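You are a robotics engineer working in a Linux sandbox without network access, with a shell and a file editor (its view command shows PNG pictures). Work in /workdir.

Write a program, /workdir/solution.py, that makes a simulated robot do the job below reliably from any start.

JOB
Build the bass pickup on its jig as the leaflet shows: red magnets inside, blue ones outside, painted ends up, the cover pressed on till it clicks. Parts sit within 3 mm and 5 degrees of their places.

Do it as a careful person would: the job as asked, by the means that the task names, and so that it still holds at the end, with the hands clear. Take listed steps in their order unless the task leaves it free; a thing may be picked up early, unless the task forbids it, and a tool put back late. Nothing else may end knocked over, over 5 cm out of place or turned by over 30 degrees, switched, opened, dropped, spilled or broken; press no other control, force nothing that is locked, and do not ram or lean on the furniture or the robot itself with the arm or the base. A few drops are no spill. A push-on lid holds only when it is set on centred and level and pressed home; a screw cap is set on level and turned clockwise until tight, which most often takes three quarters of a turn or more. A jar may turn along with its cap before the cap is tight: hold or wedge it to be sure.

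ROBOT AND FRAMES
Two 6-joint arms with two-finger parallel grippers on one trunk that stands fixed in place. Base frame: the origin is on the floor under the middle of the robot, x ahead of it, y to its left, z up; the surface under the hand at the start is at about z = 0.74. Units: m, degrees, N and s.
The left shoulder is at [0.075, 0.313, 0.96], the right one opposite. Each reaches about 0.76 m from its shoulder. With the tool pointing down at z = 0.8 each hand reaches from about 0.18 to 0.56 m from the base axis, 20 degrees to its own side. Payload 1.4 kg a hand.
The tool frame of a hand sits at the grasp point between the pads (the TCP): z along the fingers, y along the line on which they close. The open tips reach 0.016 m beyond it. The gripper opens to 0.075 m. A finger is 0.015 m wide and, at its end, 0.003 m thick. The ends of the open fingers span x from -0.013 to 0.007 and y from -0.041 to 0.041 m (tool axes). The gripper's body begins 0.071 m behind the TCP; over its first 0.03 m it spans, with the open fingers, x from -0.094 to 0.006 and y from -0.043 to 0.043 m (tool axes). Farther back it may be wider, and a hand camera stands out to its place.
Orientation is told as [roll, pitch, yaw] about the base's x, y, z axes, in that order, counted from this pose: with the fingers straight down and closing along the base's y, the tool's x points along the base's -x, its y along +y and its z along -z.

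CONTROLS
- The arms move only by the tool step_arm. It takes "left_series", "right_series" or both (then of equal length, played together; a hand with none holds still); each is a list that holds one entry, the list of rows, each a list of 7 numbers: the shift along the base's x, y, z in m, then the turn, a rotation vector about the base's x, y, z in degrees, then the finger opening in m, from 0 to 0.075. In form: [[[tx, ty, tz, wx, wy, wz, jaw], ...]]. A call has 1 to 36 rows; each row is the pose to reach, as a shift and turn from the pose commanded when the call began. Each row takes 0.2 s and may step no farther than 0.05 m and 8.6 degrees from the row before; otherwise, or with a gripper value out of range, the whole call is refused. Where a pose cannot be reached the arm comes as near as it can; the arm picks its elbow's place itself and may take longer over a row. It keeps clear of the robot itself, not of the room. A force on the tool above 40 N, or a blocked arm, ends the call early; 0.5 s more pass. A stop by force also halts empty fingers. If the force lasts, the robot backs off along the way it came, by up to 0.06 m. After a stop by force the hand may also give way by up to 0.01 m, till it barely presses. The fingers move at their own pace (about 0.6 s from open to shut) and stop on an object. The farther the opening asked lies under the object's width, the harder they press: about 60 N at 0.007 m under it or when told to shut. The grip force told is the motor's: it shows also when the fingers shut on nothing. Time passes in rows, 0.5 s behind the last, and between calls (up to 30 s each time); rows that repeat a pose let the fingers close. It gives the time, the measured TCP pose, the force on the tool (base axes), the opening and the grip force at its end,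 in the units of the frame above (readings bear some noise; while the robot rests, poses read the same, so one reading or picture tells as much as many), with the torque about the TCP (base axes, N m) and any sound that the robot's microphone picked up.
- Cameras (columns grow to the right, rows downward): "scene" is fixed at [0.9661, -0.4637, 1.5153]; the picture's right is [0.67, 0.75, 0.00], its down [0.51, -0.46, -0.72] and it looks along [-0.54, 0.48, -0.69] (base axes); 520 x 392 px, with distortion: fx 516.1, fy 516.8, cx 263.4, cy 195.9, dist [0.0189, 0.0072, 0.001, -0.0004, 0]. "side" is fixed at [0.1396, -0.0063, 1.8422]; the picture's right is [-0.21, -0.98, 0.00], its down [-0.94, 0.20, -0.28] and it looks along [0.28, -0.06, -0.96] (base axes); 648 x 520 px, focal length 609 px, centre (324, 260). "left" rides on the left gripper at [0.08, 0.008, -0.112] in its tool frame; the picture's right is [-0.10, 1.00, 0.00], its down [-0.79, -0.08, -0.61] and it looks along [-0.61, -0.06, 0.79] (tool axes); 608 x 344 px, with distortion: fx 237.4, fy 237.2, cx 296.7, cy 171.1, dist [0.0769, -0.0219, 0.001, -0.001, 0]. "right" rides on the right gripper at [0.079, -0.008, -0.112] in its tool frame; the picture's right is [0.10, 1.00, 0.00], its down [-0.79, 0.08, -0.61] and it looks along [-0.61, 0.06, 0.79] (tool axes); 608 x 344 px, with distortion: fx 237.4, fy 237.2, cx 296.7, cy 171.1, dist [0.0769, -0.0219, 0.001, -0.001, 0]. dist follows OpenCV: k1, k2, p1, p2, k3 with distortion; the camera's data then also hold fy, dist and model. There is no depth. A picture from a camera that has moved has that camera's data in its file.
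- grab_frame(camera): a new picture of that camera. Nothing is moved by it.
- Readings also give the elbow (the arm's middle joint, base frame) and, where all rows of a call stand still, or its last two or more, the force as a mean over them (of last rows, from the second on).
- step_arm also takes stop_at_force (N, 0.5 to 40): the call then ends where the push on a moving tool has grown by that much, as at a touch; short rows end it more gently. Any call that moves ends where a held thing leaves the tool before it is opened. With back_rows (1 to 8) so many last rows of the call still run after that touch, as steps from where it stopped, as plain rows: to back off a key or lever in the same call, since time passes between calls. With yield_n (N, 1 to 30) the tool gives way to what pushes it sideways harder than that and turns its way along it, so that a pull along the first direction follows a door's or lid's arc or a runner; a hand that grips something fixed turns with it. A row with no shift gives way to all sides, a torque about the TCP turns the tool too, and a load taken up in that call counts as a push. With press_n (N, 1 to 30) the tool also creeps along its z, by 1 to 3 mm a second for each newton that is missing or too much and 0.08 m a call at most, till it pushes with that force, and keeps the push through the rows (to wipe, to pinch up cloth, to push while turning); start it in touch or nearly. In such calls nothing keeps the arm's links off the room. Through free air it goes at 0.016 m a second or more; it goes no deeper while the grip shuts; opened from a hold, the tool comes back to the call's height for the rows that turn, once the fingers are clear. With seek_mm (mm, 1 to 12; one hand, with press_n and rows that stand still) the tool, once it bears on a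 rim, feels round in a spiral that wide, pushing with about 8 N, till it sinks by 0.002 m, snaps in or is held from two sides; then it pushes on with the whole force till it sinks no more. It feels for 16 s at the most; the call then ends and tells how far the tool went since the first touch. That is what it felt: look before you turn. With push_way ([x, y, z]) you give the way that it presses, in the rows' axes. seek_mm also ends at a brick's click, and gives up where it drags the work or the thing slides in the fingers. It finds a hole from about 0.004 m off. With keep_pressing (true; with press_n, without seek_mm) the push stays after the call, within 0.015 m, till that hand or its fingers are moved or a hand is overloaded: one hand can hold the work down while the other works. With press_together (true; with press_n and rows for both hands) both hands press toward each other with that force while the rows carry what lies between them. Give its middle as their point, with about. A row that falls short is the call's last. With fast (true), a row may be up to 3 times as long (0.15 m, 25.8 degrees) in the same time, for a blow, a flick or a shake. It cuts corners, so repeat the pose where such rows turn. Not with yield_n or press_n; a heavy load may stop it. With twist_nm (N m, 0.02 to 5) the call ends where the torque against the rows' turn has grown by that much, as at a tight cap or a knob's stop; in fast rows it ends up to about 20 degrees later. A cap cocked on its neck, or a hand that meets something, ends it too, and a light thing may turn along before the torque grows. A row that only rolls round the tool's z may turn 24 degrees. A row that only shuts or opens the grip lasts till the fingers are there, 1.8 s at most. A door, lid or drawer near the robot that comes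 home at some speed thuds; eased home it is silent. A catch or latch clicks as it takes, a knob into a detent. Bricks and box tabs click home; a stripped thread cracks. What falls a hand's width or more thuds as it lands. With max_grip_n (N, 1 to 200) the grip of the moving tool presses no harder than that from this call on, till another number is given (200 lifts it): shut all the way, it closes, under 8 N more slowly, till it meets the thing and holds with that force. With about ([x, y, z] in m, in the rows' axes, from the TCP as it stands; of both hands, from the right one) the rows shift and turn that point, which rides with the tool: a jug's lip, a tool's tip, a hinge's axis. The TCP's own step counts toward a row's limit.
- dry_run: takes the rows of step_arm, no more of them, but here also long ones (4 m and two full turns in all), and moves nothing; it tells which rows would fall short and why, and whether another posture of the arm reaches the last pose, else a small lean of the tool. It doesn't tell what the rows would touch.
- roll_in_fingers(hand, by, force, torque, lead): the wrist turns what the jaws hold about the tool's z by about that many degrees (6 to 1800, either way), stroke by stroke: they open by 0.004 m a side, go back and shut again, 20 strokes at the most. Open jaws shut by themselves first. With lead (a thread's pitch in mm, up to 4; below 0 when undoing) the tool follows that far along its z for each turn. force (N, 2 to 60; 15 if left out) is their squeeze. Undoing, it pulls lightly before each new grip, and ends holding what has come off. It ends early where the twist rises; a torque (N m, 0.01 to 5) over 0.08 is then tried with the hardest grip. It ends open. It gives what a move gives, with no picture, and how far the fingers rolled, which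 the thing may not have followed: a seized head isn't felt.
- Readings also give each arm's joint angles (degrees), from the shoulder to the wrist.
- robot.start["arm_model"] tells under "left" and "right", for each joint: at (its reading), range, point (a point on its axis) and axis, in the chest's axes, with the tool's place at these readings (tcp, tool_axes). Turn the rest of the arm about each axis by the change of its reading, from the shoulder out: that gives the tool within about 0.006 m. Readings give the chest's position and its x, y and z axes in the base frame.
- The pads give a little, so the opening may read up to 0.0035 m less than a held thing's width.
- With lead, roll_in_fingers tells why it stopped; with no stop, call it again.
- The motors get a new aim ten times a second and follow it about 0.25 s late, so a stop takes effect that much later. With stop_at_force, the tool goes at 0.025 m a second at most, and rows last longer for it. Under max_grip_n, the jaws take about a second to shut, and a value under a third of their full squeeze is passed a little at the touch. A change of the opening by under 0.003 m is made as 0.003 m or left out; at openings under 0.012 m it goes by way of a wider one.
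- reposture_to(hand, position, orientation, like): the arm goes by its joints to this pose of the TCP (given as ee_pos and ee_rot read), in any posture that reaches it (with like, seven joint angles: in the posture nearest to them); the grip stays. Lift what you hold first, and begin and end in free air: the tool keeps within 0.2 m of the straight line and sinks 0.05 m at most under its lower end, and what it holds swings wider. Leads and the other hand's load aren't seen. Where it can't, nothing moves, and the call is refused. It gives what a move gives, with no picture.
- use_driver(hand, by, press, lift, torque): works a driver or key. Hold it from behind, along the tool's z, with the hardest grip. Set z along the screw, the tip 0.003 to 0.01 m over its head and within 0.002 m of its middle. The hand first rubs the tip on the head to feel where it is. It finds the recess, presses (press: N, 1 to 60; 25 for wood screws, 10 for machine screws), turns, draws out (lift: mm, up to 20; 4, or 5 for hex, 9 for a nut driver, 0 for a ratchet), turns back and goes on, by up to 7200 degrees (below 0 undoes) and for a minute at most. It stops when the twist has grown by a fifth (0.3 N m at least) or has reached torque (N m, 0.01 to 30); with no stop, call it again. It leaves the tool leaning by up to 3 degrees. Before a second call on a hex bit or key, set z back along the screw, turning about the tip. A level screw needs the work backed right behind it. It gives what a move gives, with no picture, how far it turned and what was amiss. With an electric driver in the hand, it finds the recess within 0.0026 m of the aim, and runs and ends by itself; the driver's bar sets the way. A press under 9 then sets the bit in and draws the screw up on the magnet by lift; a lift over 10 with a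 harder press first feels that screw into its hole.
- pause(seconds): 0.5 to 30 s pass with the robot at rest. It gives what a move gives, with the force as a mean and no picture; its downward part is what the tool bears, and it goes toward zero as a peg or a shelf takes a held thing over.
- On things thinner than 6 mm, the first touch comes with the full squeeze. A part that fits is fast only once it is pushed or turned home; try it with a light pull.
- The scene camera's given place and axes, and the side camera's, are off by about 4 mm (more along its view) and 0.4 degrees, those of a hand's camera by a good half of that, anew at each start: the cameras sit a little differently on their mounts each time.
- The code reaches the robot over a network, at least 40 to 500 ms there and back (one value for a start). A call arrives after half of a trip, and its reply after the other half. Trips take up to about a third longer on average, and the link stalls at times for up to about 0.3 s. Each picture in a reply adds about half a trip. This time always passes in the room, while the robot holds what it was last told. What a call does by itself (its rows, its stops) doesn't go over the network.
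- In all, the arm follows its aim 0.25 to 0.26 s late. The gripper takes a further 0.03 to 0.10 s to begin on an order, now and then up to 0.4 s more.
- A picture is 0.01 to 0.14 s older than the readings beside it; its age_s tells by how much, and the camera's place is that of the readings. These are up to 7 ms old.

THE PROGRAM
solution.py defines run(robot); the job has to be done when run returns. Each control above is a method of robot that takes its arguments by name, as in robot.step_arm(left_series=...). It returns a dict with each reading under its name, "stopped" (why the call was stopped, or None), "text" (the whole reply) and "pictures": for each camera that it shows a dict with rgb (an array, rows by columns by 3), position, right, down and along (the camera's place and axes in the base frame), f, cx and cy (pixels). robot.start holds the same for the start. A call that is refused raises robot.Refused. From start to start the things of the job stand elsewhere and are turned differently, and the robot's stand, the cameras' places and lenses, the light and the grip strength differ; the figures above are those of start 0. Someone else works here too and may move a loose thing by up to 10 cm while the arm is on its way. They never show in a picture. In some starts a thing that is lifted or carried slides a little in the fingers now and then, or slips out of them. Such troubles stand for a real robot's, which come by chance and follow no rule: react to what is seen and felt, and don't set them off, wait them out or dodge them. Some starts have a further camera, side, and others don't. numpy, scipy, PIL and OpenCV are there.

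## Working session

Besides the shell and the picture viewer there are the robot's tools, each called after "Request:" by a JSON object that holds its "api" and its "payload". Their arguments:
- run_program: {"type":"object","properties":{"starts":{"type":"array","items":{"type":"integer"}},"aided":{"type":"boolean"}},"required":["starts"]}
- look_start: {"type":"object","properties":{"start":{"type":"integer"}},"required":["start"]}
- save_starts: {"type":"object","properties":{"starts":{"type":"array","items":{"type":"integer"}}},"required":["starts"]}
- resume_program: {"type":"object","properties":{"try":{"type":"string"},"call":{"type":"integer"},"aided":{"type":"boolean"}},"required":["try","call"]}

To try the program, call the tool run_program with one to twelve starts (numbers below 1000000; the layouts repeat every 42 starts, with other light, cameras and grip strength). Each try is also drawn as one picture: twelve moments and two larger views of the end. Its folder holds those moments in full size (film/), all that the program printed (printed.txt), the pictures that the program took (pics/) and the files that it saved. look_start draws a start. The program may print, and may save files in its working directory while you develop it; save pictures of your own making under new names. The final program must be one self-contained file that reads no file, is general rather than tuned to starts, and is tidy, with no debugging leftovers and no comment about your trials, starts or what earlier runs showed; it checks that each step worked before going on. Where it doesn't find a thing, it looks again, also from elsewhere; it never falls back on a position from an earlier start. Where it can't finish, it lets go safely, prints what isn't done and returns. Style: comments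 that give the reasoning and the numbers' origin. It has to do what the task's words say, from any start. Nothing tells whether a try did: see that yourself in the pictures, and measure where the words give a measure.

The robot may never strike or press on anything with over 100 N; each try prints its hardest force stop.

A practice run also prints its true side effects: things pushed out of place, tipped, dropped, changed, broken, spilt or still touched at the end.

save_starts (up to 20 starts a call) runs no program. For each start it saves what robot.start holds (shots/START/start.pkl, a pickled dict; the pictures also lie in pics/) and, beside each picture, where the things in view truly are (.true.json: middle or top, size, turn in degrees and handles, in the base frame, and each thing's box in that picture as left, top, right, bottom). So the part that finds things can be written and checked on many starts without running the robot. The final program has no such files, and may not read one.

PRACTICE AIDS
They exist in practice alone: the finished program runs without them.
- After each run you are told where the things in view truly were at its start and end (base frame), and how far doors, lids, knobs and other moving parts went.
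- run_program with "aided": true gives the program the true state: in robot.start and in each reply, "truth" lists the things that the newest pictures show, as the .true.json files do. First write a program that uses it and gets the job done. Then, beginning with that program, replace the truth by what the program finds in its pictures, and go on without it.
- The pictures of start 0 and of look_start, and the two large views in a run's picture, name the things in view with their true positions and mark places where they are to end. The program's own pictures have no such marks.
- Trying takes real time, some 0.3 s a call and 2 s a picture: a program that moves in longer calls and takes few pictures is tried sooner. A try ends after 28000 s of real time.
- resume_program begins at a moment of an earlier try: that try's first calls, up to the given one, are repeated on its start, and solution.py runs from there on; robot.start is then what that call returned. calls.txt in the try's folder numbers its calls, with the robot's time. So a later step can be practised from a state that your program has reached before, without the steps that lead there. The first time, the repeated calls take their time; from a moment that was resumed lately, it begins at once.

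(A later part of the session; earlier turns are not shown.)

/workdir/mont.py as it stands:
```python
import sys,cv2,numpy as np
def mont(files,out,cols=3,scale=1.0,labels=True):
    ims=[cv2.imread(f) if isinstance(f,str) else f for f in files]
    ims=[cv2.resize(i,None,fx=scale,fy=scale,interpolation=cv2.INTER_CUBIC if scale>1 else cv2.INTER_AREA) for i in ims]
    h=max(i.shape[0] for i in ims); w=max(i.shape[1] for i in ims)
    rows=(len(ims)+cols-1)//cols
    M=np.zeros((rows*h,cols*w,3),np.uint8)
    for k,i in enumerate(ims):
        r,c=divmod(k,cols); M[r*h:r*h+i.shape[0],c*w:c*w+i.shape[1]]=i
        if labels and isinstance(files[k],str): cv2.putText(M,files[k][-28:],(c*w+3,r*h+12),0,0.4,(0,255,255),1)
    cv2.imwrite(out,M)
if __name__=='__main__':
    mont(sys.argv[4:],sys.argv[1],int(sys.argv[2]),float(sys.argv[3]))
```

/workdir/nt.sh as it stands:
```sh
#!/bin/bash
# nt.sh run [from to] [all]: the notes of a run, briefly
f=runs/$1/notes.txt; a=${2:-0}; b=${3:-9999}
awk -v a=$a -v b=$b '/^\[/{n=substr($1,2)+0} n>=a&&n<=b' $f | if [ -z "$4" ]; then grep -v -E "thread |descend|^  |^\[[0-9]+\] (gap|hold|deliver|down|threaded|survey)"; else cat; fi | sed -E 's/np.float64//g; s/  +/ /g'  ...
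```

```bash
cd /workdir && cat src/4*.py src/5*.py
```

```text
# ---------------------------------------------------------------- the things on the table

# How far a thing may be from where it is put down in the belief (x, y, z in mm, then degrees).
ANYWHERE_LEVEL = spread(40, 40, 0.2, 0.05, 0.05, 15)
GUESSED_LEVEL = spread(7, 7, 0.3, 0.2, 0.2, 5)          # from its patch of colour alone
GUESSED_LEANING = spread(7, 7, 6, 12, 10, 7)            # likewise, and perhaps propped on an edge
SIGHTED_LEVEL = spread(3, 3, 0.1, 0.05, 0.05, 2)        # from its edges, in one picture from afar
SIGHTED_LEANING = spread(2, 2, 3, 6, 4, 3)
SIGHTED_UPRIGHT = spread(2.5, 2.5, 0.5, 0.3, 0.3, 0.01)
SIGHTED_LYING = spread(1.5, 2, 0.4, 0.01, 0.5, 8)
SEATED = spread(0.25, 0.25, 0.2, 0.3, 0.1, 0.25)        # the play of a part on its pins
SEATED_LOOSELY = spread(0.8, 0.8, 0.2, 0.3, 0.1, 1)     # and on magnets, which have play themselves

STAND_EDGE = np.float32([160, 865])     # x and z up to which the robot keeps its hands off its stand


class Thing(Placed):
    def __init__(self, name, shape):
        self.name, self.shape = name, shape
        self.postures = [shape]     # the shapes in which it may be found
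        self.former = None          # its pose when it was lost sight of

    @property
    def heights(self):
        return apply(self.pose, self.shape.corners())[:, 2]

    def covers(self, places):
        """Which places lie over, in or under the thing."""
        return (np.abs((places - self.pose[:3, 3]) @ self.pose[:3, :2]) < self.shape.size[:2] / 2 + 3).all(-1)


class Bench:
    """What is known of the table and the things on it."""

    def __init__(self):
        self.belief = Belief()
        self.jig = Thing("jig", JIG)
        self.boards = [Thing("plate board", PLATE_BOARD), Thing("magnet board", MAGNET_BOARD)]
        self.plates = [Thing(name, shape) for name, shape in (("baseplate", BASEPLATE), ("coil", COIL), ("top plate", TOP_PLATE), ("cover", COVER))]
        self.magnets = [Thing(colour + " magnet", UPRIGHT_MAGNET[colour]) for colour in ("blue", "red", "red", "blue")]
        self.leaflet = None

    def known(self):
        return [thing for thing in [self.jig] + self.boards + self.plates + self.magnets if thing.pose is not None]

    def put(self, thing, pose, covariance, beside=None):
        """Notes a thing at a pose that is known, within the covariance, relative to another."""
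        sources = [(beside, carried(beside.pose, pose))] if beside else []
        thing.pose = pose
        self.belief.add(thing, covariance, *sources)

    def forget(self, thing):
        if thing.pose is not None:
            thing.former, thing.pose = thing.pose, None
            self.belief.drop(thing)

    def blockers(self, view, target=None):
        """What may hide the target from above: all but that which it lies on."""
        lowest = TABLE if target is None or target.pose is None else target.heights.min()
        return view.held + [(thing.shape, inv(view.pose) @ thing.pose) for thing in self.known()
                            if thing is not target and thing.heights.max() > lowest + 3]

    def on_table(self, places):
        """Which places are on the part of the table that is searched, and not behind the leaflet's
        face, whose drawings show the same parts."""
        inside = (places[..., 0] < PLAN_X[-1]) & (np.abs(places[..., 1]) < PLAN_Y[-1])
        return inside if self.leaflet is None else inside & ~self.leaflet.covers(places)

    def in_sight(self, view, places):
        return view.shows(apply(inv(view.pose), places), self.blockers(view))

    def measure(self, view, thing, start=None, slack=np.zeros((6, 6))):
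        """Measures a thing and learns from it, if it is found where it may be; returns the fit.
        start: where in the camera it was sighted. slack: how far it may have been moved."""
        expected, blockers = inv(view.pose) @ thing.pose, self.blockers(view, thing)
        covariance = self.belief.between(view, thing)[1] + slack
        if start is None:
            fit = view.fit(thing.shape, expected, covariance, blockers)
        else:
            fit = view.polish(thing.shape, start, expected, covariance, blockers)
        surprise = to_twist(inv(expected) @ fit.pose)
        fit.surprise = surprise @ np.linalg.solve(covariance, surprise)
        if fit.good:
            self.belief.loosen(thing, slack)
            self.belief.learn(view, thing, fit)
        return fit

    def sight_jig(self, view):
        """Looks for the jig all over a picture whose camera may be degrees off. The patch of
        colour gives the direction to it well, but not the distance. A corner of the leaflet or
        of a board can pass for a corner of the jig, so at first most of it must show, amid wood."""
        jig, fits = self.jig, []
        for guess in patches([view], JIG, TABLE, 3):
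            guess = inv(view.pose) @ guess
            away = np.r_[inv(guess)[:3, 3], 0, 0, 0]
            fits.append(view.fit(JIG, guess, spread(5, 5, 2, 3, 3, 5) + np.outer(away, away) * 0.06 ** 2, self.blockers(view, jig)))
        for fit in sorted(fits, key=lambda fit: -fit.edges * fit.seen):
            if fit.good and fit.edges > 0.75 and fit.seen > 0.4:
                pose, wood = view.pose @ fit.pose, view.colour_at("wood", fit.pose, view.facing(JIG.halo, fit.pose, ()))
                if jig.pose is None and fit.edges > 0.85 and fit.seen > 0.65 and wood > 0.6:
                    self.put(jig, flat(*pose[:2, 3], TABLE, yaw_of(pose)), ANYWHERE_LEVEL)
                if jig.pose is not None and self.measure(view, jig, fit.pose).good:
                    return True
        return False

    def locate(self, views, shape, guess, covariance):
        """The poses near a guess that the nearest views find, each with how well they bear it out."""
        shown = [view.outline(shape, inv(view.pose) @ guess)[4] / norm((view.pose - guess)[:3, 3]) for view in views]
        nearest, found = [views[k] for k in np.argsort(shown)[::-1][:4] if shown[k] > 0], []
        for view in nearest[:3]:
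            fit = view.fit(shape, inv(view.pose) @ guess, covariance, self.blockers(view))
            pose, support = view.pose @ fit.pose, 0.0
            if fit.good and tilt_of(pose) < 38 * DEG:       # beyond that it would have toppled
                for other in nearest:
                    expected = inv(other.pose) @ pose
                    check = other.polish(shape, expected, expected, spread(1.5, 1.5, 1.5, 0.7, 0.7, 0.7), self.blockers(other))
                    support += check.seen * (check.edges + 0.3 * check.colour - 0.6)
                found.append((support, pose))
        return found

    def room_for(self, shape, places):
        """Which places are on the table and not taken by a known plate that looks like the shape."""
        free = self.on_table(places)
        for plate in self.plates:
            if plate.pose is not None and plate.shape.tint == shape.tint:
                free &= ~plate.covers(places)
        return free

    def find_slabs(self, views):
        """Finds the plates and boards that aren't known. Those that can't have fallen over come
        first, and all are most likely where they were. The boards come last, as the plates hide
        much of them. Whatever is found also helps to place the pictures."""
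        cells = np.dstack([PLAN, np.full(PLAN.shape[:2], TABLE)])
        for thing in sorted(self.plates, key=lambda plate: len(plate.postures)) + self.boards:
            if thing.pose is not None:
                continue
            level = thing in self.boards
            height, doubt = (TABLE, GUESSED_LEVEL) if level else (TABLE + 11, GUESSED_LEANING)
            guesses = [(1.0, shape, guess) for shape in thing.postures for guess in patches(views, shape, height, 3, self.room_for(shape, cells))]
            guesses += [(1.5, thing.shape, thing.former)] * (thing.former is not None)
            found = [(favour * support, shape, pose) for favour, shape, guess in guesses for support, pose in self.locate(views, shape, guess, doubt)
                     if support > (0.3 if shape.tipping is None else 1.3) and self.room_for(shape, apply(pose, shape.corners(-8))).all()]
            note("slabs", thing.name, [(round(s, 2), thing.postures.index(h), p[:3, 3].round()) for s, h, p in found])
            if found:
                _, thing.shape, pose = max(found, key=lambda item: item[0])
                self.put(thing, flat(*pose[:2, 3], TABLE, yaw_of(pose)) if level else pose, SIGHTED_LEVEL if level else SIGHTED_LEANING, self.jig)
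                for view in views:
                    self.measure(view, thing)

    def footholds(self, place):
        """Where a magnet seen at about this place could have its foot: first on the topmost
        surface there, then in each hole that is near enough."""
        surface, holes = TABLE, []
        for thing in self.known():
            (x, y, _), (length, width, height) = point(inv(thing.pose), place), thing.shape.size
            if thing not in self.magnets and abs(x) < length / 2 - 1 and abs(y) < width / 2 - 1:
                surface = max(surface, point(thing.pose, (x, y, height))[2])
                bottom = height - MAGNET_HOLE_DEPTH if thing in self.boards else 0
                holes += [point(thing.pose, (a, b, bottom)) for a, b, radius in thing.shape.holes if radius > 6 and np.hypot(x - a, y - b) < 9.7]
        return [np.r_[place[:2], surface]] + holes

    def standing(self, patched, shape):
        """Upright magnets (support, pose), from points at which several views agree on a spot of paint."""
        found, length = [], shape.size[2]
        for view, spots, _ in patched:
            for spot in spots:
                points = np.array([view.ground(spot, TABLE + height) for height in range(2, 60, 2)])
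                votes = np.zeros(len(points))
                for other, seen, streaks in patched:
                    pixels = other.pixels(points)
                    miss = norm(pixels[:, None] - seen, axis=2).min(1, initial=99)
                    shown = self.in_sight(other, points + UP)
                    near = norm(points - other.pose[:3, 3], axis=1) < 380
                    votes += np.where(miss < 5, 1 - (miss / 6) ** 2, shown * (-0.5 * near - sample(streaks, pixels)))
                end = points[votes.argmax()]
                foot = min(self.footholds(end), key=lambda foot: abs(foot[2] + length - end[2]))
                if votes.max() > 1.3 and end[2] - foot[2] > length - 8:
                    found.append((votes.max(), rigid(foot)))
        return found

    def lying(self, patched, shape):
        """Lying magnets (support, pose). Their paint may show in a single view, so each spot of it
        is tried for steel that reaches out from it, and the likeliest are checked by their edges."""
        views, guesses = [view for view, _, _ in patched], []
        around = rigid(turn=np.outer(np.arange(0, 360, 10) * DEG, UP)) @ flat(shape.size[0] / 2 - 2, 0, 0)
        for view, spots, _ in patched:
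            for spot in spots:
                surface = self.footholds(view.ground(spot, TABLE + 15))[0][2]
                end = view.ground(spot, surface + 9)
                seeing = [item for item in patched if self.in_sight(item[0], end[None])[0]]
                if any(other is view for other, _, _ in seeing) and self.on_table(end):
                    poses = flat(*end[:2], surface) @ around
                    steel = [other.colour_at("steel", inv(other.pose) @ poses, shape.skin[:, :3])
                             - other.colour_at("steel", inv(other.pose) @ poses, shape.halo[:, :3])
                             - sample(streaks, other.pixels([end])) for other, _, streaks in seeing]
                    steel = np.average(steel, 0, [norm(end - other.pose[:3, 3]) ** -3 for other, _, _ in seeing])
                    guesses.append((steel.max(), poses[steel.argmax()]))
        tried = []
        for steel, pose in sorted(guesses, key=lambda guess: -guess[0]):
            if steel > 0.4 and len(tried) < 6 and all(norm((pose - other)[:3, 3]) > 5 for other in tried):
                tried.append(pose)
                note("lying", shape.colour, steel, pose[:3, 3].round(), yaw_of(pose) / DEG)
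        return [(support, pose) for guess in tried for support, pose in self.locate(views, shape, guess, SIGHTED_LYING) if support > 0.6]

    def find_magnets(self, views):
        """Finds the magnets that aren't known."""
        for find, shapes, doubt in ((self.standing, UPRIGHT_MAGNET, SIGHTED_UPRIGHT), (self.lying, LYING_MAGNET, SIGHTED_LYING)):
            for colour, shape in shapes.items():
                wanted = [magnet for magnet in self.magnets if magnet.pose is None and magnet.shape.colour == colour]
                found = find([(view, *view.spots(colour)) for view in views], shape) if wanted else []
                for _, pose in sorted(found, key=lambda item: -item[0]):
                    taken = any(norm((magnet.pose - pose)[:2, 3]) < 10 for magnet in self.magnets if magnet.pose is not None)
                    if wanted and not taken and self.on_table(pose[:3, 3]):
                        wanted[0].shape = shape
                        self.put(wanted.pop(0), pose, doubt, self.jig)

    def find_leaflet(self, views):
        """The leaflet's foot is the first band of paper beyond the jig that is wider than the
        jig. Its ends are where wood is seen again; unseen table counts as leaflet."""
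        paper = cv2.blur(top_view(views, "paper", TABLE), (3, 5), anchor=(1, 0))
        beyond = PLAN_X > self.jig.pose[0, 3] + 72
        rows = np.flatnonzero(beyond & ((paper > 0.55).sum(1) * PLAN_STEP > 260))
        foot, right, left = self.jig.pose[0, 3] + 80, PLAN_Y[0], PLAN_Y[-1]
        if len(rows):
            band = paper[rows[0] + 1]
            middle = np.median(PLAN_Y[paper[rows[0]] > 0.55])
            foot = PLAN_X[rows[0]] - 2
            right = PLAN_Y[(band < -0.5) & (PLAN_Y < middle)].max(initial=right)
            left = PLAN_Y[(band < -0.5) & (PLAN_Y > middle)].min(initial=left)
        # It leans back by 26 degrees and is 320 mm high; its stand is behind it.
        pose = rigid((foot, (left + right) / 2, TABLE), (0, 26 * DEG, 0)) @ rigid((75, 0, 0))
        self.leaflet = Thing("leaflet", Shape((150, left - right, 320), None))
        self.put(self.leaflet, pose, SEATED, self.jig)

    def clearance(self, spheres, but=None, table=TABLE):
        """The least distance between each set of spheres (... x n x 4: middle, radius) and the
        table, the robot's stand or anything on the table. Things count as boxes with round upright edges."""
        middles, radii = np.float32(spheres[..., :3]), np.float32(spheres[..., 3])
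        to_stand = norm((middles[..., ::2] - STAND_EDGE).clip(0), axis=-1)
        least = (np.minimum(middles[..., 2] - table, to_stand) - radii).min(-1)
        for thing in self.known() + [self.leaflet] * (self.leaflet is not None):
            (length, width, height), back = thing.shape.size, np.float32(inv(thing.pose))
            boxes = [(0, 0, height / 2, length, width, height, thing.shape.corner)]
            boxes += [(x, y, height + high / 2, long, wide, high, 0) for x, y, long, wide, high in thing.shape.posts]
            local = middles @ back[:3, :3].T + back[:3, 3]
            for box in np.float32(boxes) if thing is not but else []:
                x, y, z = np.moveaxis(np.abs(local - box[:3]) - box[3:6] / 2, -1, 0)
                side = np.hypot((x + box[6]).clip(0), (y + box[6]).clip(0)) - box[6]
                least = np.minimum(least, (np.hypot(side.clip(0), z.clip(0)) - radii).min(-1))
        return least


# ---------------------------------------------------------------- choosing how to hold a part

LEANS = np.arange(-52, 53, 4) * DEG
NEVER = 1e6                         # the cost of what can't be done
DETOUR = 5.0                        # the cost of setting a part down on the way

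# The openings that the fingers go through, beyond the part's width. Shut, the pads give by 2 mm.
PLAY_TO_TAKE = np.array([-2.0, 12.0])       # twice the arm's worst scatter a side
PLAY_TO_LEAVE = np.array([-2.0, 5.0])       # just clear of it, as the pads spring back


def symmetries(shape):
    """The turns about its upright axis that leave a part as it is."""
    return rigid(turn=np.outer(np.arange(0, 360, {"plate": 180, "upright": 15, "lying": 360}[shape.kind]) * DEG, UP))


def placings(shape):
    """The ways a part may be turned as it is brought to a seat, and the cost of each. A plate's
    holes take 4 degrees of slant about its length, which gains 13 mm of reach."""
    slants = np.array([0, -4, 4] if shape.kind == "plate" else [0]) * DEG
    turns = symmetries(shape)[:, None] @ rigid(turn=np.outer(slants, (1, 0, 0)))
    return turns.reshape(-1, 4, 4), np.tile(2.5 * (slants != 0), len(turns))


def grasps(shape):
    """The tool's poses in the part's axes (leans x kinds) and the cost of each."""
    length, _, height = shape.size
    if shape.kind == "upright":
        # Its axis should run through the pads, well up from their ends. Leant back, the camera
        # sees magnet and bore from the side, and their depth only badly.
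        # Kinds: height on the axis, the depth behind the fingertips that meets it, cost.
        kinds = [(height - 6, 4.5, 0.0), (height - 4, 4.5, 0.7), (height - 7, 2, 1.5), (height - 7, 0, 3.0)]
        poses = [[tool_pose((0, 0, z), 0, lean) @ rigid(depth * UP - FINGERTIP) for z, depth, _ in kinds] for lean in LEANS]
        leaning = (LEANS / DEG - 4) / np.where(LEANS > 4 * DEG, 22, 12)
    elif shape.kind == "lying":
        # It is best taken near its painted end, so that the hand stays off the table once it stands.
        # Where it has rolled against something, a finger wedges it off, or they close on its two ends.
        # Kinds: place of the grip along and across it, yaw, cost.
        kinds = [(x - length / 2, y, yaw, cost) for yaw in (0, np.pi) for x, y, cost in (
            (3, 0, 1.0), (6, 0, 0.0), (11, 0, 0.3), (5, -9, 9.0), (5, 9, 9.0), (length - 5, -9, 9.0), (length - 5, 9, 9.0))]
        kinds += [(0, y, yaw, 2 + abs(y) / 3) for y in (-6, 0, 6) for yaw in (-np.pi / 2, np.pi / 2)]
        # Leant, the fingertips' lower corner is the middle of the grip; upright, it is half their width aside.
        corners = [tool_pose((np.interp(lean / DEG, (-36, 0, 1, 36), (0, -7.5, 7.5, 0)), 0, 0), 0, lean) @ rigid(-lower_corner(lean)) for lean in LEANS]
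        poses = [[flat(x, y, 0.8, yaw) @ corner for x, y, yaw, _ in kinds] for corner in corners]
        leaning = LEANS / DEG / 30
    else:
        # Plates are best held a little toward the camera, which then sees past their near end, and
        # thin ones with the fingertips below their underside. One that is propped on an edge is
        # met by the lower finger first, lest it slip off.
        # Kinds: place along and across the plate, height of the fingertips' lower corner, cost.
        levels = [(0, height - 11, 0.0), (0, height - 7, 1.0)]
        if height < 6:
            levels = [(0, -2, 0.0), (0, 0.4, 0.8), (-2.5, 1.3, 3.0), (2.5, 1.3, 3.0), (-2.5, 2.6, 5.0), (2.5, 2.6, 5.0)]
        places = [(-10, 0), (-18, 0.4), (-2, 0.5), (8, 1.5), (-27, 2.5), (20, 4), (10 - length / 2, 6), (length / 2 - 10, 6)]
        kinds = [(x, y, z, cost + more) for x, cost in places for y, z, more in levels]
        poses = [[tool_pose((x, y, z + 7.5 * abs(np.sin(lean))), 0, lean) @ rigid(-FINGERTIP) for x, y, z, _ in kinds] for lean in LEANS]
        leaning = LEANS / DEG / (14 if height < 6 else 20)
    return np.array(poses), np.array(kinds)[:, -1] + leaning[:, None] ** 2


def effort(bench, arm, tools, gaps, part):
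    """The cost of coming down to each pose with the fingers at each of the gaps: NEVER if it is
    out of reach or the hand would touch anything but the part, and more the nearer either is.
    The last degrees of room are dear, as a closer look may move the goal by some mm."""
    shape, tools = tools.shape[:-2], tools.reshape(-1, 4, 4)
    costs, hand = np.full(len(tools), NEVER), hand_spheres(*gaps)
    q, room = arm.joints(tools)
    open_ = np.flatnonzero(room > 1.5)
    if len(open_):
        open_ = open_[bench.clearance(arm.spheres(q[open_], hand), part) > -0.1]
    if len(open_):
        room = np.minimum(room[open_], arm.joints(drawn_back(tools[open_], 35), q[open_])[1] + 1)
        spheres, up = arm.spheres(q[open_], hand), (drawn_back(tools[open_], 1) - tools[open_])[:, None, :, 3]
        spare = np.min([bench.clearance(spheres + rise * up, part) for rise in (4, 14, 30)], 0)
        cost = (np.maximum(12 - room, 0) / 5) ** 2 + np.maximum(6.5 - room, 0) ** 2 + np.maximum(3.5 - spare, 0) ** 2 / 2
        costs[open_] = np.where((room > 1.5) & (spare > 0), cost, NEVER)
    return costs.reshape(shape)


class Seat:
    """Where a part of a colour goes, relative to the thing that bears it. entry: how far above
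    that it meets the pins or the bore that guide it; 0 for a place on the table. passing: the
    seat of a guide that it has to pass before."""

    def __init__(self, colour, base, offset, entry=0.0, passing=None):
        self.colour, self.base, self.offset, self.entry = colour, base, offset, entry
        self.guides = [passing, self] if passing else [self]

    @property
    def pose(self):
        return self.base.pose @ self.offset

    @property
    def drop(self):
        """How high over its seat the part is let go. One that is guided slides the last few mm,
        which keeps the fingers off what lies under it and off the magnets beside it."""
        return (5.5 if self.colour in UPRIGHT_MAGNET else 3) if self.entry else 0.5

    def offset_of(self, pose, shape):
        """How far a part in that pose is beside and above the seat, and how far it is turned."""
        off = min(to_twist(inv(self.pose @ symmetries(shape)) @ pose), key=lambda off: norm(off[3:]))
        return norm(off[:2]), off[2], norm(off[3:5] if shape.kind == "upright" else off[3:])


class Route:
    """One pick and place: the arm, the part's pose as it is taken (one of its symmetries), the
    tool's pose in those axes, and the seat."""

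    def __init__(self, cost, arm, part, turn, grasp, seat):
        self.cost, self.arm, self.part, self.turn, self.grasp, self.seat = cost, arm, part, turn, grasp, seat

    @property
    def tool(self):
        return self.part.pose @ self.turn @ self.grasp


def table_seats(bench, part, tipped=False):
    """Free places on the table between the robot and the jig, where both hands reach. tipped:
    a fallen part is let go there so that it falls over rightly."""
    places = np.array([(x, y, TABLE) for x in range(310, 480, 20) for y in range(-160, 161, 20)], float)
    spare = bench.clearance(np.c_[places + 5 * UP, np.zeros(len(places))][:, None], part, table=0)
    costs = norm(places[:, :2] - (400, 0), axis=1) - 2 * np.minimum(spare, 90)
    costs[spare < min(part.shape.size[0] / 2 + 20, spare.max())] = NEVER
    posture, span = (part.shape.tipping, 360) if tipped else (np.eye(4), 360 / len(symmetries(part.shape)))
    seats = []
    for _ in range(3):
        if costs.min() < NEVER:
            place = places[costs.argmin()]
            costs[norm(places - place, axis=1) < 70] = NEVER
            seats += [Seat(part.shape.colour, bench.jig, inv(bench.jig.pose) @ flat(*place, yaw) @ posture)
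                      for yaw in np.arange(0, span, 45) * DEG]
    return seats


def goals(bench, part, seats):
    """Where a part is to go next. One that has fallen over is first righted on the table."""
    if part.shape.tipping is not None:
        return table_seats(bench, part, tipped=True)
    return [seat for seat in seats if seat.colour == part.shape.colour]


def plan(bench, arms, parts, seats, chance):
    """The cheapest way to bring one of the parts to a seat of its colour. Where no grasp suits
    both ends, the route ends on the table, from where the part can be taken anew or by the other
    hand. chance(shape) gives random costs."""
    def costs(arm, part, poses, play):      # poses x leans x kinds
        tools, widths = poses[:, None, None] @ grasps(part.shape)[0], part.shape.width_in(grasps(part.shape)[0][0])
        table = np.empty(tools.shape[:3])
        for width in set(widths):
            table[:, :, widths == width] = effort(bench, arm, tools[:, :, widths == width], width + play, part)
        return table

    def best(arm, part, total, seat):
        turn, lean, kind = np.unravel_index(total.argmin(), total.shape)
        return Route(total.min(), arm, part, symmetries(part.shape)[turn], grasps(part.shape)[0][lean, kind], seat)

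    takes, puts, routes, ends = {}, {}, [], {part: goals(bench, part, seats) for part in parts}
    for part in parts:
        turns, slanting = placings(part.shape)
        for arm in arms:
            take = costs(arm, part, part.pose @ symmetries(part.shape), PLAY_TO_TAKE) + grasps(part.shape)[1]
            takes[arm, part] = take + chance((len(LEANS), 1)) + chance(take.shape[2])
            for seat in ends[part]:
                if (arm, seat) not in puts:
                    put = costs(arm, part, lifted(seat.pose, seat.drop) @ turns, PLAY_TO_LEAVE)
                    puts[arm, seat] = (put + slanting[:, None, None]).min(0) + chance(1)
                routes.append(best(arm, part, takes[arm, part] + puts[arm, seat], seat))
    if min(route.cost for route in routes) > DETOUR + 2:
        part = min(takes, key=lambda pair: takes[pair].min())[1]
        for rest in table_seats(bench, part):
            there = {arm: costs(arm, part, rest.pose @ symmetries(part.shape), PLAY_TO_TAKE).min(0) for arm in arms}
            onward = min((there[arm] + grasps(part.shape)[1] + puts[arm, seat]).min() for arm in arms for seat in ends[part])
            # Setting down goes with any grasp of a lean if it goes with the highest.
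            down = {arm: cost if part.shape.kind == "lying" else cost.min(1, keepdims=True) for arm, cost in there.items()}
            routes += [best(arm, part, takes[arm, part] + down[arm] + onward + DETOUR, rest) for arm in arms]
    return min(routes, key=lambda route: route.cost)
```

```bash
cd /workdir && cat src/1*.py
```

```text
"""Builds the bass pickup on its jig: baseplate, coil, magnets, top plate, cover.

The holes leave about 0.3 mm of play and their lead-ins catch about 1 mm, while the arms'
readings are off by degrees and their joints stick and slip. So every part is measured by its
edges in a hand camera, and a held part is steered onto its seat as both are seen in one picture.

Lengths are in mm and angles in radians; they are converted only where the robot is called.
Poses are 4x4 matrices. A "twist" is a small move (shift, turn) in the moved thing's own axes.
"""
import re
from contextlib import suppress
from itertools import product

import cv2
import numpy as np
from scipy.linalg import block_diag
from scipy.ndimage import gaussian_filter1d
from scipy.spatial.transform import Rotation

DEG = np.pi / 180
TABLE = 740.0                       # height of the table top, from the task
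UP = np.array([0.0, 0.0, 1.0])
inv = np.linalg.inv
norm = np.linalg.norm


class Trouble(Exception):
    """A step did not work out; the message says what was noticed."""


# ---------------------------------------------------------------- geometry

def rigid(shift=(0, 0, 0), turn=(0, 0, 0)):
    """Pose(s) from shift(s) and rotation vector(s)."""
    shift, turn = np.broadcast_arrays(np.asarray(shift, float), np.asarray(turn, float))
    poses = np.tile(np.eye(4), shift.shape[:-1] + (1, 1))
    poses[..., :3, :3] = Rotation.from_rotvec(turn.reshape(-1, 3).copy()).as_matrix().reshape(shift.shape + (3,))
    poses[..., :3, 3] = shift
    return poses


def from_twist(twist):
    return rigid(twist[..., :3], twist[..., 3:])


def turn_of(pose):
    matrix = pose[..., :3, :3]
    return Rotation.from_matrix(matrix.reshape(-1, 3, 3).copy()).as_rotvec().reshape(matrix.shape[:-1])


def to_twist(pose):
    return np.concatenate([pose[..., :3, 3], turn_of(pose)], -1)


def apply(pose, points):
    """The points (n x 3) moved by one pose or by each of many."""
    return np.asarray(points, float) @ np.swapaxes(pose[..., :3, :3], -1, -2) + pose[..., None, :3, 3]


def point(pose, local):
    return pose[..., :3, :3] @ np.asarray(local, float) + pose[..., :3, 3]


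def flat(x, y, z, yaw=0.0):
    return rigid((x, y, z), (0, 0, yaw))


def yaw_of(pose):
    return np.arctan2(pose[1, 0], pose[0, 0])


def tilt_of(pose):
    return np.arccos(np.clip(pose[..., 2, 2], -1, 1))


def lifted(pose, height):
    return rigid((0, 0, height)) @ pose


def drawn_back(tool, distance):
    """The tool's pose(s) as nearly straight up as goes without moving along the closing line."""
    up = UP - tool[..., :3, 1] * tool[..., 2:3, 1]
    return rigid(distance * up / norm(up, axis=-1, keepdims=True)) @ tool


def carried(source, target):
    """The matrix that turns a twist of the source pose into that of a target fixed to it."""
    relative = inv(target) @ source
    turn = relative[:3, :3]
    return np.block([[turn, np.cross(relative[:3, 3], turn.T).T], [np.zeros((3, 3)), turn]])


def spread(*sigmas):
    """Covariance of a twist from three deviations in mm and three in degrees."""
    return np.diag(np.square(np.array(sigmas) * [1, 1, 1, DEG, DEG, DEG]))


FINGERS_DOWN = np.diag([-1.0, 1.0, -1.0, 1.0])      # the tool's axes at zero roll, pitch and yaw


def tool_pose(position, yaw=0.0, lean=0.0):
    """Fingers down, then leant about their closing line (above 0 the camera rises)."""
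    return rigid(position, (0, 0, yaw)) @ rigid(turn=(0, lean, 0)) @ FINGERS_DOWN


# ---------------------------------------------------------------- what things look like

class Shape:
    """A rigid thing as points on its edges. The origin is the middle of its underside, x runs
    along it and z is up. Each point has the edge's direction and the normals of the two faces
    that meet there, which tell from where the edge is seen. skin: points, with normals, that
    show its tint; halo: points just outside its outline, which should not."""

    def __init__(self, size, colour, corner=0.0, kind="plate"):
        self.size, self.colour, self.corner = np.array(size, float), colour, corner
        self.kind = kind            # "plate", or for a magnet "upright" or "lying"
        self.holes, self.posts, self.in_air, self.tint = [], [], self, colour
        self.tipping = None         # if it lies the wrong way up: a pose from which it falls over rightly
        self.swell = 0.15           # pixels by which blur may move the whole outline in or out
        self.edges, self.skin, self.halo = np.zeros((0, 17)), np.zeros((0, 6)), np.zeros((0, 6))

    def add_edge(self, points, along, face_a, face_b, crease=True, depth=0.0):
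        """crease: shows also where both faces are in sight. depth: height of the wall under
        (or, below 0, over) the edge, whose other rim blurs into it when seen from above."""
        columns = [np.broadcast_to(c, points.shape) for c in (points, along, face_a, face_b, -depth * UP)]
        extra = np.tile([float(crease), float(depth < 0)], (len(points), 1))
        self.edges = np.vstack([self.edges, np.hstack(columns + [extra])])

    def add_rim(self, points, normals, height, depth, crease, foot_shows):
        along = np.cross(UP, normals)
        self.add_edge(points + height * UP, along, UP, normals, crease, depth)
        if foot_shows:
            self.add_edge(points, along, -UP, normals, False, -depth)

    def fallen(self, tint, tipping):
        """Makes this the shape of a fallen part, which is righted by a turn about x or y (degrees)."""
        pose = rigid(turn=np.array(tipping + (0,)) * DEG)
        self.tint, self.tipping = tint, lifted(pose, -apply(pose, self.corners())[:, 2].min())
        return self

    def width_in(self, grasp):
        """Its size along the line on which the fingers close, with the tool at that pose in its axes."""
        return self.size[np.abs(grasp[..., :3, 1]).argmax(-1)]

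    def corners(self, margin=0.0):
        half = self.size[:2] / 2 + margin
        return np.array([(a * half[0], b * half[1], z) for a in (-1, 1) for b in (-1, 1) for z in (0, self.size[2])])


def ring(count):
    angles = (np.arange(count) + 0.5) * 2 * np.pi / count
    return np.c_[np.cos(angles), np.sin(angles), np.zeros(count)]


def rectangle(length, width, corner, pitch):
    """Points round a rectangle with round corners, and the outward normal at each."""
    inner = np.array([length / 2 - corner, width / 2 - corner, 0])
    normals = [ring(12)] if corner else []
    points = [np.sign(n) * inner + n * corner for n in normals]
    for axis in (0, 1):
        count = max(int(2 * inner[1 - axis] / pitch), min(7, int(inner[1 - axis])))
        run = np.outer((np.arange(count) + 0.5) / count * 2 - 1, np.eye(3)[1 - axis] * inner[1 - axis])
        for outward in (np.eye(3)[axis], -np.eye(3)[axis]):
            points.append(run + outward * (inner[axis] + corner))
            normals.append(np.tile(outward, (count, 1)))
    return np.vstack(points), np.vstack(normals)


def slab(size, corner, colour, holes=(), posts=(), shaded=True):
    """A plate with round corners, holes (x, y, radius) and posts on its top (x, y, length,
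    width, height). shaded: its walls look unlike its top."""
    shape = Shape(size, colour, corner)
    shape.holes, shape.posts = holes, posts
    length, width, height = size
    points, normals = rectangle(length, width, corner, length / 36)
    shape.halo = np.vstack([np.c_[points + margin * normals + z * UP, way * normals][start::4]
                            for margin, start in ((3, 0), (9, 2)) for z, way in ((0, 1), (height, -1))])
    shape.add_rim(points, normals, height, shaded * height, shaded, True)
    for x, y, radius in holes:
        outward = ring(14 if radius > 4 else 6)
        shape.add_rim(outward * radius + (x, y, 0), -outward, height, 0, shaded, not shaded)
    for x, y, long, wide, high in posts:
        if wide > 5:                # a pin is too thin for its two sides to be told apart
            points, normals = rectangle(long, wide, 0, 8)
            shape.add_rim(points + (x, y, 0), normals, height + high, 0, True, False)
    shape.skin = np.array([(x, y, height, *UP) for x in np.linspace(3 - length / 2, length / 2 - 3, 12)
                           for y in np.linspace(3 - width / 2, width / 2 - 3, 4)
                           if all(np.hypot(x - a, y - b) > radius + 1.5 for a, b, radius in holes)])
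    return shape


def rod(length, colour, foot_shows=False, side_points=0):
    """A magnet: 12 mm thick, its painted end 4.6 mm long with a 1.2 mm chamfer."""
    shape = Shape((12, 12, length), colour, 6, "upright")
    shape.swell, out = 0.5, ring(24)
    along, slope = np.cross(UP, out), (out + UP) / np.sqrt(2)
    shape.add_edge(out * 4.8 + length * UP, along, UP, slope, False)
    shape.add_edge(out * 4.2 + length * UP, along, out - 0.45 * UP, out - 0.45 * UP)    # where, seen aslant, the shade changes
    shape.add_edge(out * 6 + (length - 1.2) * UP, along, slope, out, False)
    shape.add_edge(out * 6 + (length - 4.6) * UP, along, out, out)
    for radius, height in [(6, length - 2.9)] + [(5.6, height) for height in np.linspace(1.5, length - 6, side_points)]:
        shape.add_edge(out * radius + height * UP, UP, out + 0.13 * along, out - 0.13 * along, False)
    if foot_shows:
        shape.add_edge(out * 5.5, along, -UP, out, False)
    shape.skin = np.vstack([np.c_[out * 3 + length * UP, out * 0 + UP], np.c_[out * 6 + (length - 2.5) * UP, out]])
    shape.halo = np.vstack([np.c_[out * 8 + (length - 7) * UP, out], np.c_[out * 8 + length * UP, -out]])
    return shape


def upright_rod(length, colour):
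    """Upright, the bare steel mirrors the table and gives no edges to trust. In the air its
    foot stands out from what is behind it."""
    shape = rod(length, colour)
    shape.in_air = rod(length, colour, foot_shows=True)
    return shape


def lying_rod(length, colour):
    """On its side, with the painted end toward -x, its steel mirrors the ceiling. That shows which
    way it points, and tells it from other things of its paint's colour.
    The hand can lean by under 40 degrees either way at the table, so it is let go 14 degrees
    short of upright, on its foot's rim. It would topple from 23 degrees on; from 14 it rights itself."""
    shape, pose = rod(length, colour, foot_shows=True, side_points=16), rigid((length / 2, 0, 6), (0, -np.pi / 2, 0))
    shape.size, shape.corner, shape.kind = shape.size[::-1], 0.0, "lying"
    shape.edges[:, :15] = (shape.edges[:, :15].reshape(-1, 3) @ pose[:3, :3].T).reshape(-1, 15)
    shape.edges[:, :3] += pose[:3, 3]
    bare = np.linspace(7 - length / 2, length / 2 - 2, 6)
    shape.skin = np.array([(x, y, 11.6, *UP) for x in bare for y in (-1.5, 0, 1.5)])
    shape.halo = np.array([(x, y, 8, *UP) for x in bare for y in (-10, 10)]
                          + [(x, y, 11.6, *UP) for x in (2 - length / 2, length / 2 + 4) for y in (-2, 0, 2)])
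    return shape.fallen("steel", (0, 76))


def postures(plate, under, hollow=False):
    """How a thick plate may lie after a fall: upright, upside down or on its side. It topples on
    from 102 degrees end over end and from 38 degrees sideways, so it is turned some 10 more."""
    length, width, height = plate.size
    over = slab(plate.size, plate.corner, plate.colour, [] if hollow else plate.holes)
    if hollow:
        points, normals = rectangle(length - 5.4, width - 5.4, plate.corner - 2.7, length / 36)
        over.add_rim(points, -normals, height, 0, True, False)
    return [plate, over.fallen(under, (0, 112)), slab((length, height, width), 0, plate.colour).fallen(plate.colour, (50, 0))]


# Sizes are as measured on the parts; the leaflet gives the order and the colours.
BORES = (-29.25, -9.75, 9.75, 29.25)
JIG = slab((159.3, 88.6, 15), 0, "grey", posts=[(x, 0, 4, 4, 12) for x in (-58, 58)])
BASEPLATE = slab((130.2, 42.2, 5), 5.4, "brass", [(x, 0, 2.25) for x in (-58, 58)], [(x, 0, 3.5, 3.5, 10) for x in (-42, 42)])
COIL = slab((94.6, 29.25, 14), 7.6, "copper", [(x, 0, 6.15) for x in BORES] + [(x, 0, 1.95) for x in (-42, 42)])
TOP_PLATE = slab((96, 30, 4), 6.35, "black", [(x, 0, 6.5) for x in BORES], shaded=False)
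COVER = slab((103, 37.1, 21), 5.3, "cream", [(x, 0, 6.75) for x in BORES])
POSTURES = {"copper": postures(COIL, "black"), "cream": postures(COVER, "shaded cream", hollow=True)}
UPRIGHT_MAGNET = {"blue": upright_rod(23, "blue"), "red": upright_rod(26, "red")}
LYING_MAGNET = {"blue": lying_rod(23, "blue"), "red": lying_rod(26, "red")}
PLATE_BOARD = slab((200, 149.5, 10), 6.3, "slate", posts=[(-33, y, 121.6, 7.7, 7) for y in (-19.5, 31.4)])
MAGNET_BOARD = slab((170, 135, 12), 6.7, "slate", [(x, -30, 6.6) for x in (-66, -22, 22, 66)])
MAGNET_HOLE_DEPTH = 7.0
WEIGHT = {"brass": 2.3, "copper": 1.4, "black": 0.15, "cream": 0.25, "red": 0.2, "blue": 0.2}     # N

# Colours as logarithms relative to the table's wood, which takes out each camera's cast and gain.
# The ranges are those measured on the parts, glare included. "Pink" is red + 0.65 blue: the
# wood's grain leaves it unchanged, so it tells pale brass and copper from the table.
COLOURS = {     # red/green, blue/green, pink, green
    "wood": ((-0.08, 0.13), (-0.16, 0.13), (-0.045, 0.06), (-0.8, 0.25)),
    "grey": ((-0.26, -0.08), (0.2, 0.46), (-0.02, 0.12), (-0.9, 0.6)),
    "paper": ((-0.26, -0.08), (0.16, 0.46), (-0.06, 0.12), (-0.6, 0.8)),
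    "slate": ((-0.5, -0.24), (0.3, 0.6), (-0.15, 0.03), (-1.0, 0.2)),
    "brass": ((-0.17, 0.3), (-0.85, 0.19), (-0.5, -0.045), (-1.0, 0.7)),
    "copper": ((-0.1, 0.7), (-0.45, 0.3), (0.07, 0.5), (-1.5, 0.6)),
    "cream": ((-0.24, -0.09), (0.13, 0.33), (-0.06, 0.06), (0.06, 0.8)),
    "shaded cream": ((-0.24, -0.07), (-0.06, 0.33), (-0.1, 0.05), (-0.7, 0.8)),
    "steel": ((-0.24, -0.09), (0.2, 0.44), (0.01, 0.1), (-2.0, 0.6)),
    "black": ((-0.33, 0.0), (0.1, 0.55), (-0.1, 0.2), (-2.5, -0.6)),
    "red": ((0.2, 3.0), (0.05, 0.8), (0.42, 4.0), (-3.3, 0.2)),
    "blue": ((-2.0, -0.2), (0.62, 2.0), (-0.5, 0.5), (-2.5, 0.2)),
}
COLOUR_SOFTNESS = np.float32([0.03, 0.04, 0.02, 0.1])

# One finger in the tool's axes, measured from pictures of it, as cross-sections from the tip
# back: z, x of its back edge, x of its front (camera) edge, thickness.
FINGER = np.array([(16, -9, 6, 2.9), (5, -14, 6, 4.9), (-11.3, -26, 6, 7.85), (-23, -39, 6, 12.7),
                   (-38, -60, 6, 19), (-50, -95, 7, 23.5), (-66, -95, 7, 25)], float)
TIP_CORNERS = np.array([(6.0, 0, 16), (-9, 0, 16)])     # the line on which the fingers end
FINGERTIP = TIP_CORNERS.mean(0)


def lower_corner(lean):
    return TIP_CORNERS[1 * (lean > 0)]


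def finger_section(z, gap, side):
    """The corners of a finger's cross-section: inner back, inner front, outer front, outer back."""
    back, front, thick = (np.interp(-z, -FINGER[:, 0], column) for column in FINGER.T[1:])
    inner, outer = side * gap / 2, side * (gap / 2 + thick)
    return np.array([(back, inner, z), (front, inner, z), (front, outer, z), (back, outer, z)])


def finger_shape(gap):
    """The outline of the open fingers' ends as their own camera sees it. The inner line is that
    of a rounded edge, so it has its own measured points."""
    shape = Shape((0, 0, 0), None)
    facing = np.array([1.0, 0, 0])
    for side in (-1, 1):
        inner = [(np.interp(z, (-18, 0, 3, 12), (-28.7, -17.3, -14.9, -6.7)), side * gap / 2, z) for z in range(10, -13, -2)]
        outer = [finger_section(z, gap, side)[2] for z in range(13, -30, -3)]
        end = [(5.9, side * (gap / 2 + y), 16) for y in np.linspace(1.2, 2, 5)]
        for line in map(np.array, (inner, outer, end)):
            shape.add_edge(line, np.gradient(line, axis=0), facing, -facing)
    return shape


def hand_spheres(*gaps):
    """Spheres (middle, radius) that fill the hand, in the tool's axes, with the fingers at each of
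    the gaps. Body and camera are larger than measured by a few mm, to keep that far off."""
    spheres = [(x, y, -82, 22) for x in (-77, -45, -12) for y in (-37, 0, 37)]
    spheres += [(45, 0, -110, 22), (97, 8, -113, 28), (97, -8, -113, 28), (-44, 0, -130, 40)]
    for gap, z in product(gaps, (14.5, 10, 5, -1, -8, -17, -28, -40, -52)):
        (back, inner, _), _, (front, outer, _), _ = finger_section(z, gap, 1)
        radius = (outer - inner) / 2
        spheres += [(x, side * (inner + radius), z, radius) for x in np.linspace(back + radius, front - radius, 4) for side in (-1, 1)]
    return np.array(spheres)
```

```bash
cd /workdir && ./nt.sh 038_start5 370 420 a | cut -c1-220; cat fc.py | head -40; ls runs/038_start5/surveys
```

```text
[379] survey 
 jig [466.50 -96.20 739.80] -90 0 
 plate board [454.70 103.80 740.00] -93 0 
 magnet board [ 470.90 -312.20 740.00] -91 0 
 baseplate [465.90 -96.00 755.80] -90 0 
 coil [465.60 -95.70 760.60] -90 1 
 top plate [461.00 100.70 757.00] 177 2 
 cover [457.40 30.80 749.70] -3 0 
 blue magnet [465.40 -66.40 760.70] -90 1 
 red magnet [465.50 -85.90 760.60] -90 1 
 red magnet [ 465.60 -105.40 760.50] -90 1 
 blue magnet [322.60 -55.50 740.00] 0 0
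[379] route blue magnet right c0.0 lean4 x-0 z12.5 yaw-0
[387] descend blue magnet [-2.06 0.19 1.12] 0.19
[391] descend blue magnet [-0.22 0.28 -2.18] 0.29
[392] gap 10.80
[394] hold [-0.86 0.37 -0.11 0.06 0.78 0.00]
[394] deliver 0.00 5.50 0.00
[398] thread [-0.55 0.81 5.17 0.02 0.10 -0.00] [ 0.00 0.75 0.00 -0.32 0.15 0.00]
[400] thread [-0.56 1.10 5.40 0.09 0.06 0.05] [ 0.00 0.78 0.00 -0.28 0.15 0.00]
[402] thread [-0.06 0.60 3.60 0.17 -0.06 -0.01] [ 0.00 0.56 0.00 -0.24 0.01 0.00]
[404] thread [-0.08 1.30 3.48 0.34 -0.06 -0.02] [ 0.00 0.54 0.00 -0.08 0.01 0.00]
[406] thread [-0.02 -2.17 -4.99 -0.79 -0.08 -0.03] [ 0.00 -0.00 0.00 -0.47 0.02 0.00]
[406] threaded
[408] down 1.50 8.95 0.01
[410] down 1.55 8.85 0.01
[415] TROUBLE the blue magnet is not where it should be
"""fc.py run cols zoom call:x0,y0,x1,y1 ... -> v/m.png (crops of the annotated pictures; box in raw pixels)"""
import sys,glob,cv2
from mont import mont
d=sorted(glob.glob(f'/workdir/runs/{sys.argv[1]}*'))[0];ims=[];z=float(sys.argv[3]);box=None
for a in sys.argv[4:]:
    k=a.split(':')[0];box=list(map(int,a.split(':')[1].split(','))) if ':' in a else box
    k=str(min(int(f[-7:-4]) for f in glob.glob(d+'/fits/*') if int(f[-7:-4])>=int(k)));im=cv2.imread(f'{d}/fits/{int(k):03d}.jpg')
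    if box:im=im[2*box[1]:2*box[3],2*box[0]:2*box[2]]
    im=cv2.resize(im,None,fx=z/2,fy=z/2,interpolation=cv2.INTER_CUBIC if z>2 else cv2.INTER_AREA);cv2.putText(im,k,(2,im.shape[0]-4),0,.45,(0,255,255),1);ims.append(im)
mont(ims,'v/m.png',int(sys.argv[2]),1)
0015.pkl
0087.pkl
0124.pkl
0165.pkl
0200.pkl
0379.pkl
0429.pkl
0443.pkl
0461.pkl
0483.pkl
0497.pkl
0515.pkl
0547.pkl
0561.pkl
0579.pkl
0611.pkl
0625.pkl
0643.pkl
0674.pkl
0696.pkl
0710.pkl
0731.pkl
0745.pkl
0763.pkl
0785.pkl
0799.pkl
0817.pkl
0849.pkl
0863.pkl
0881.pkl
```

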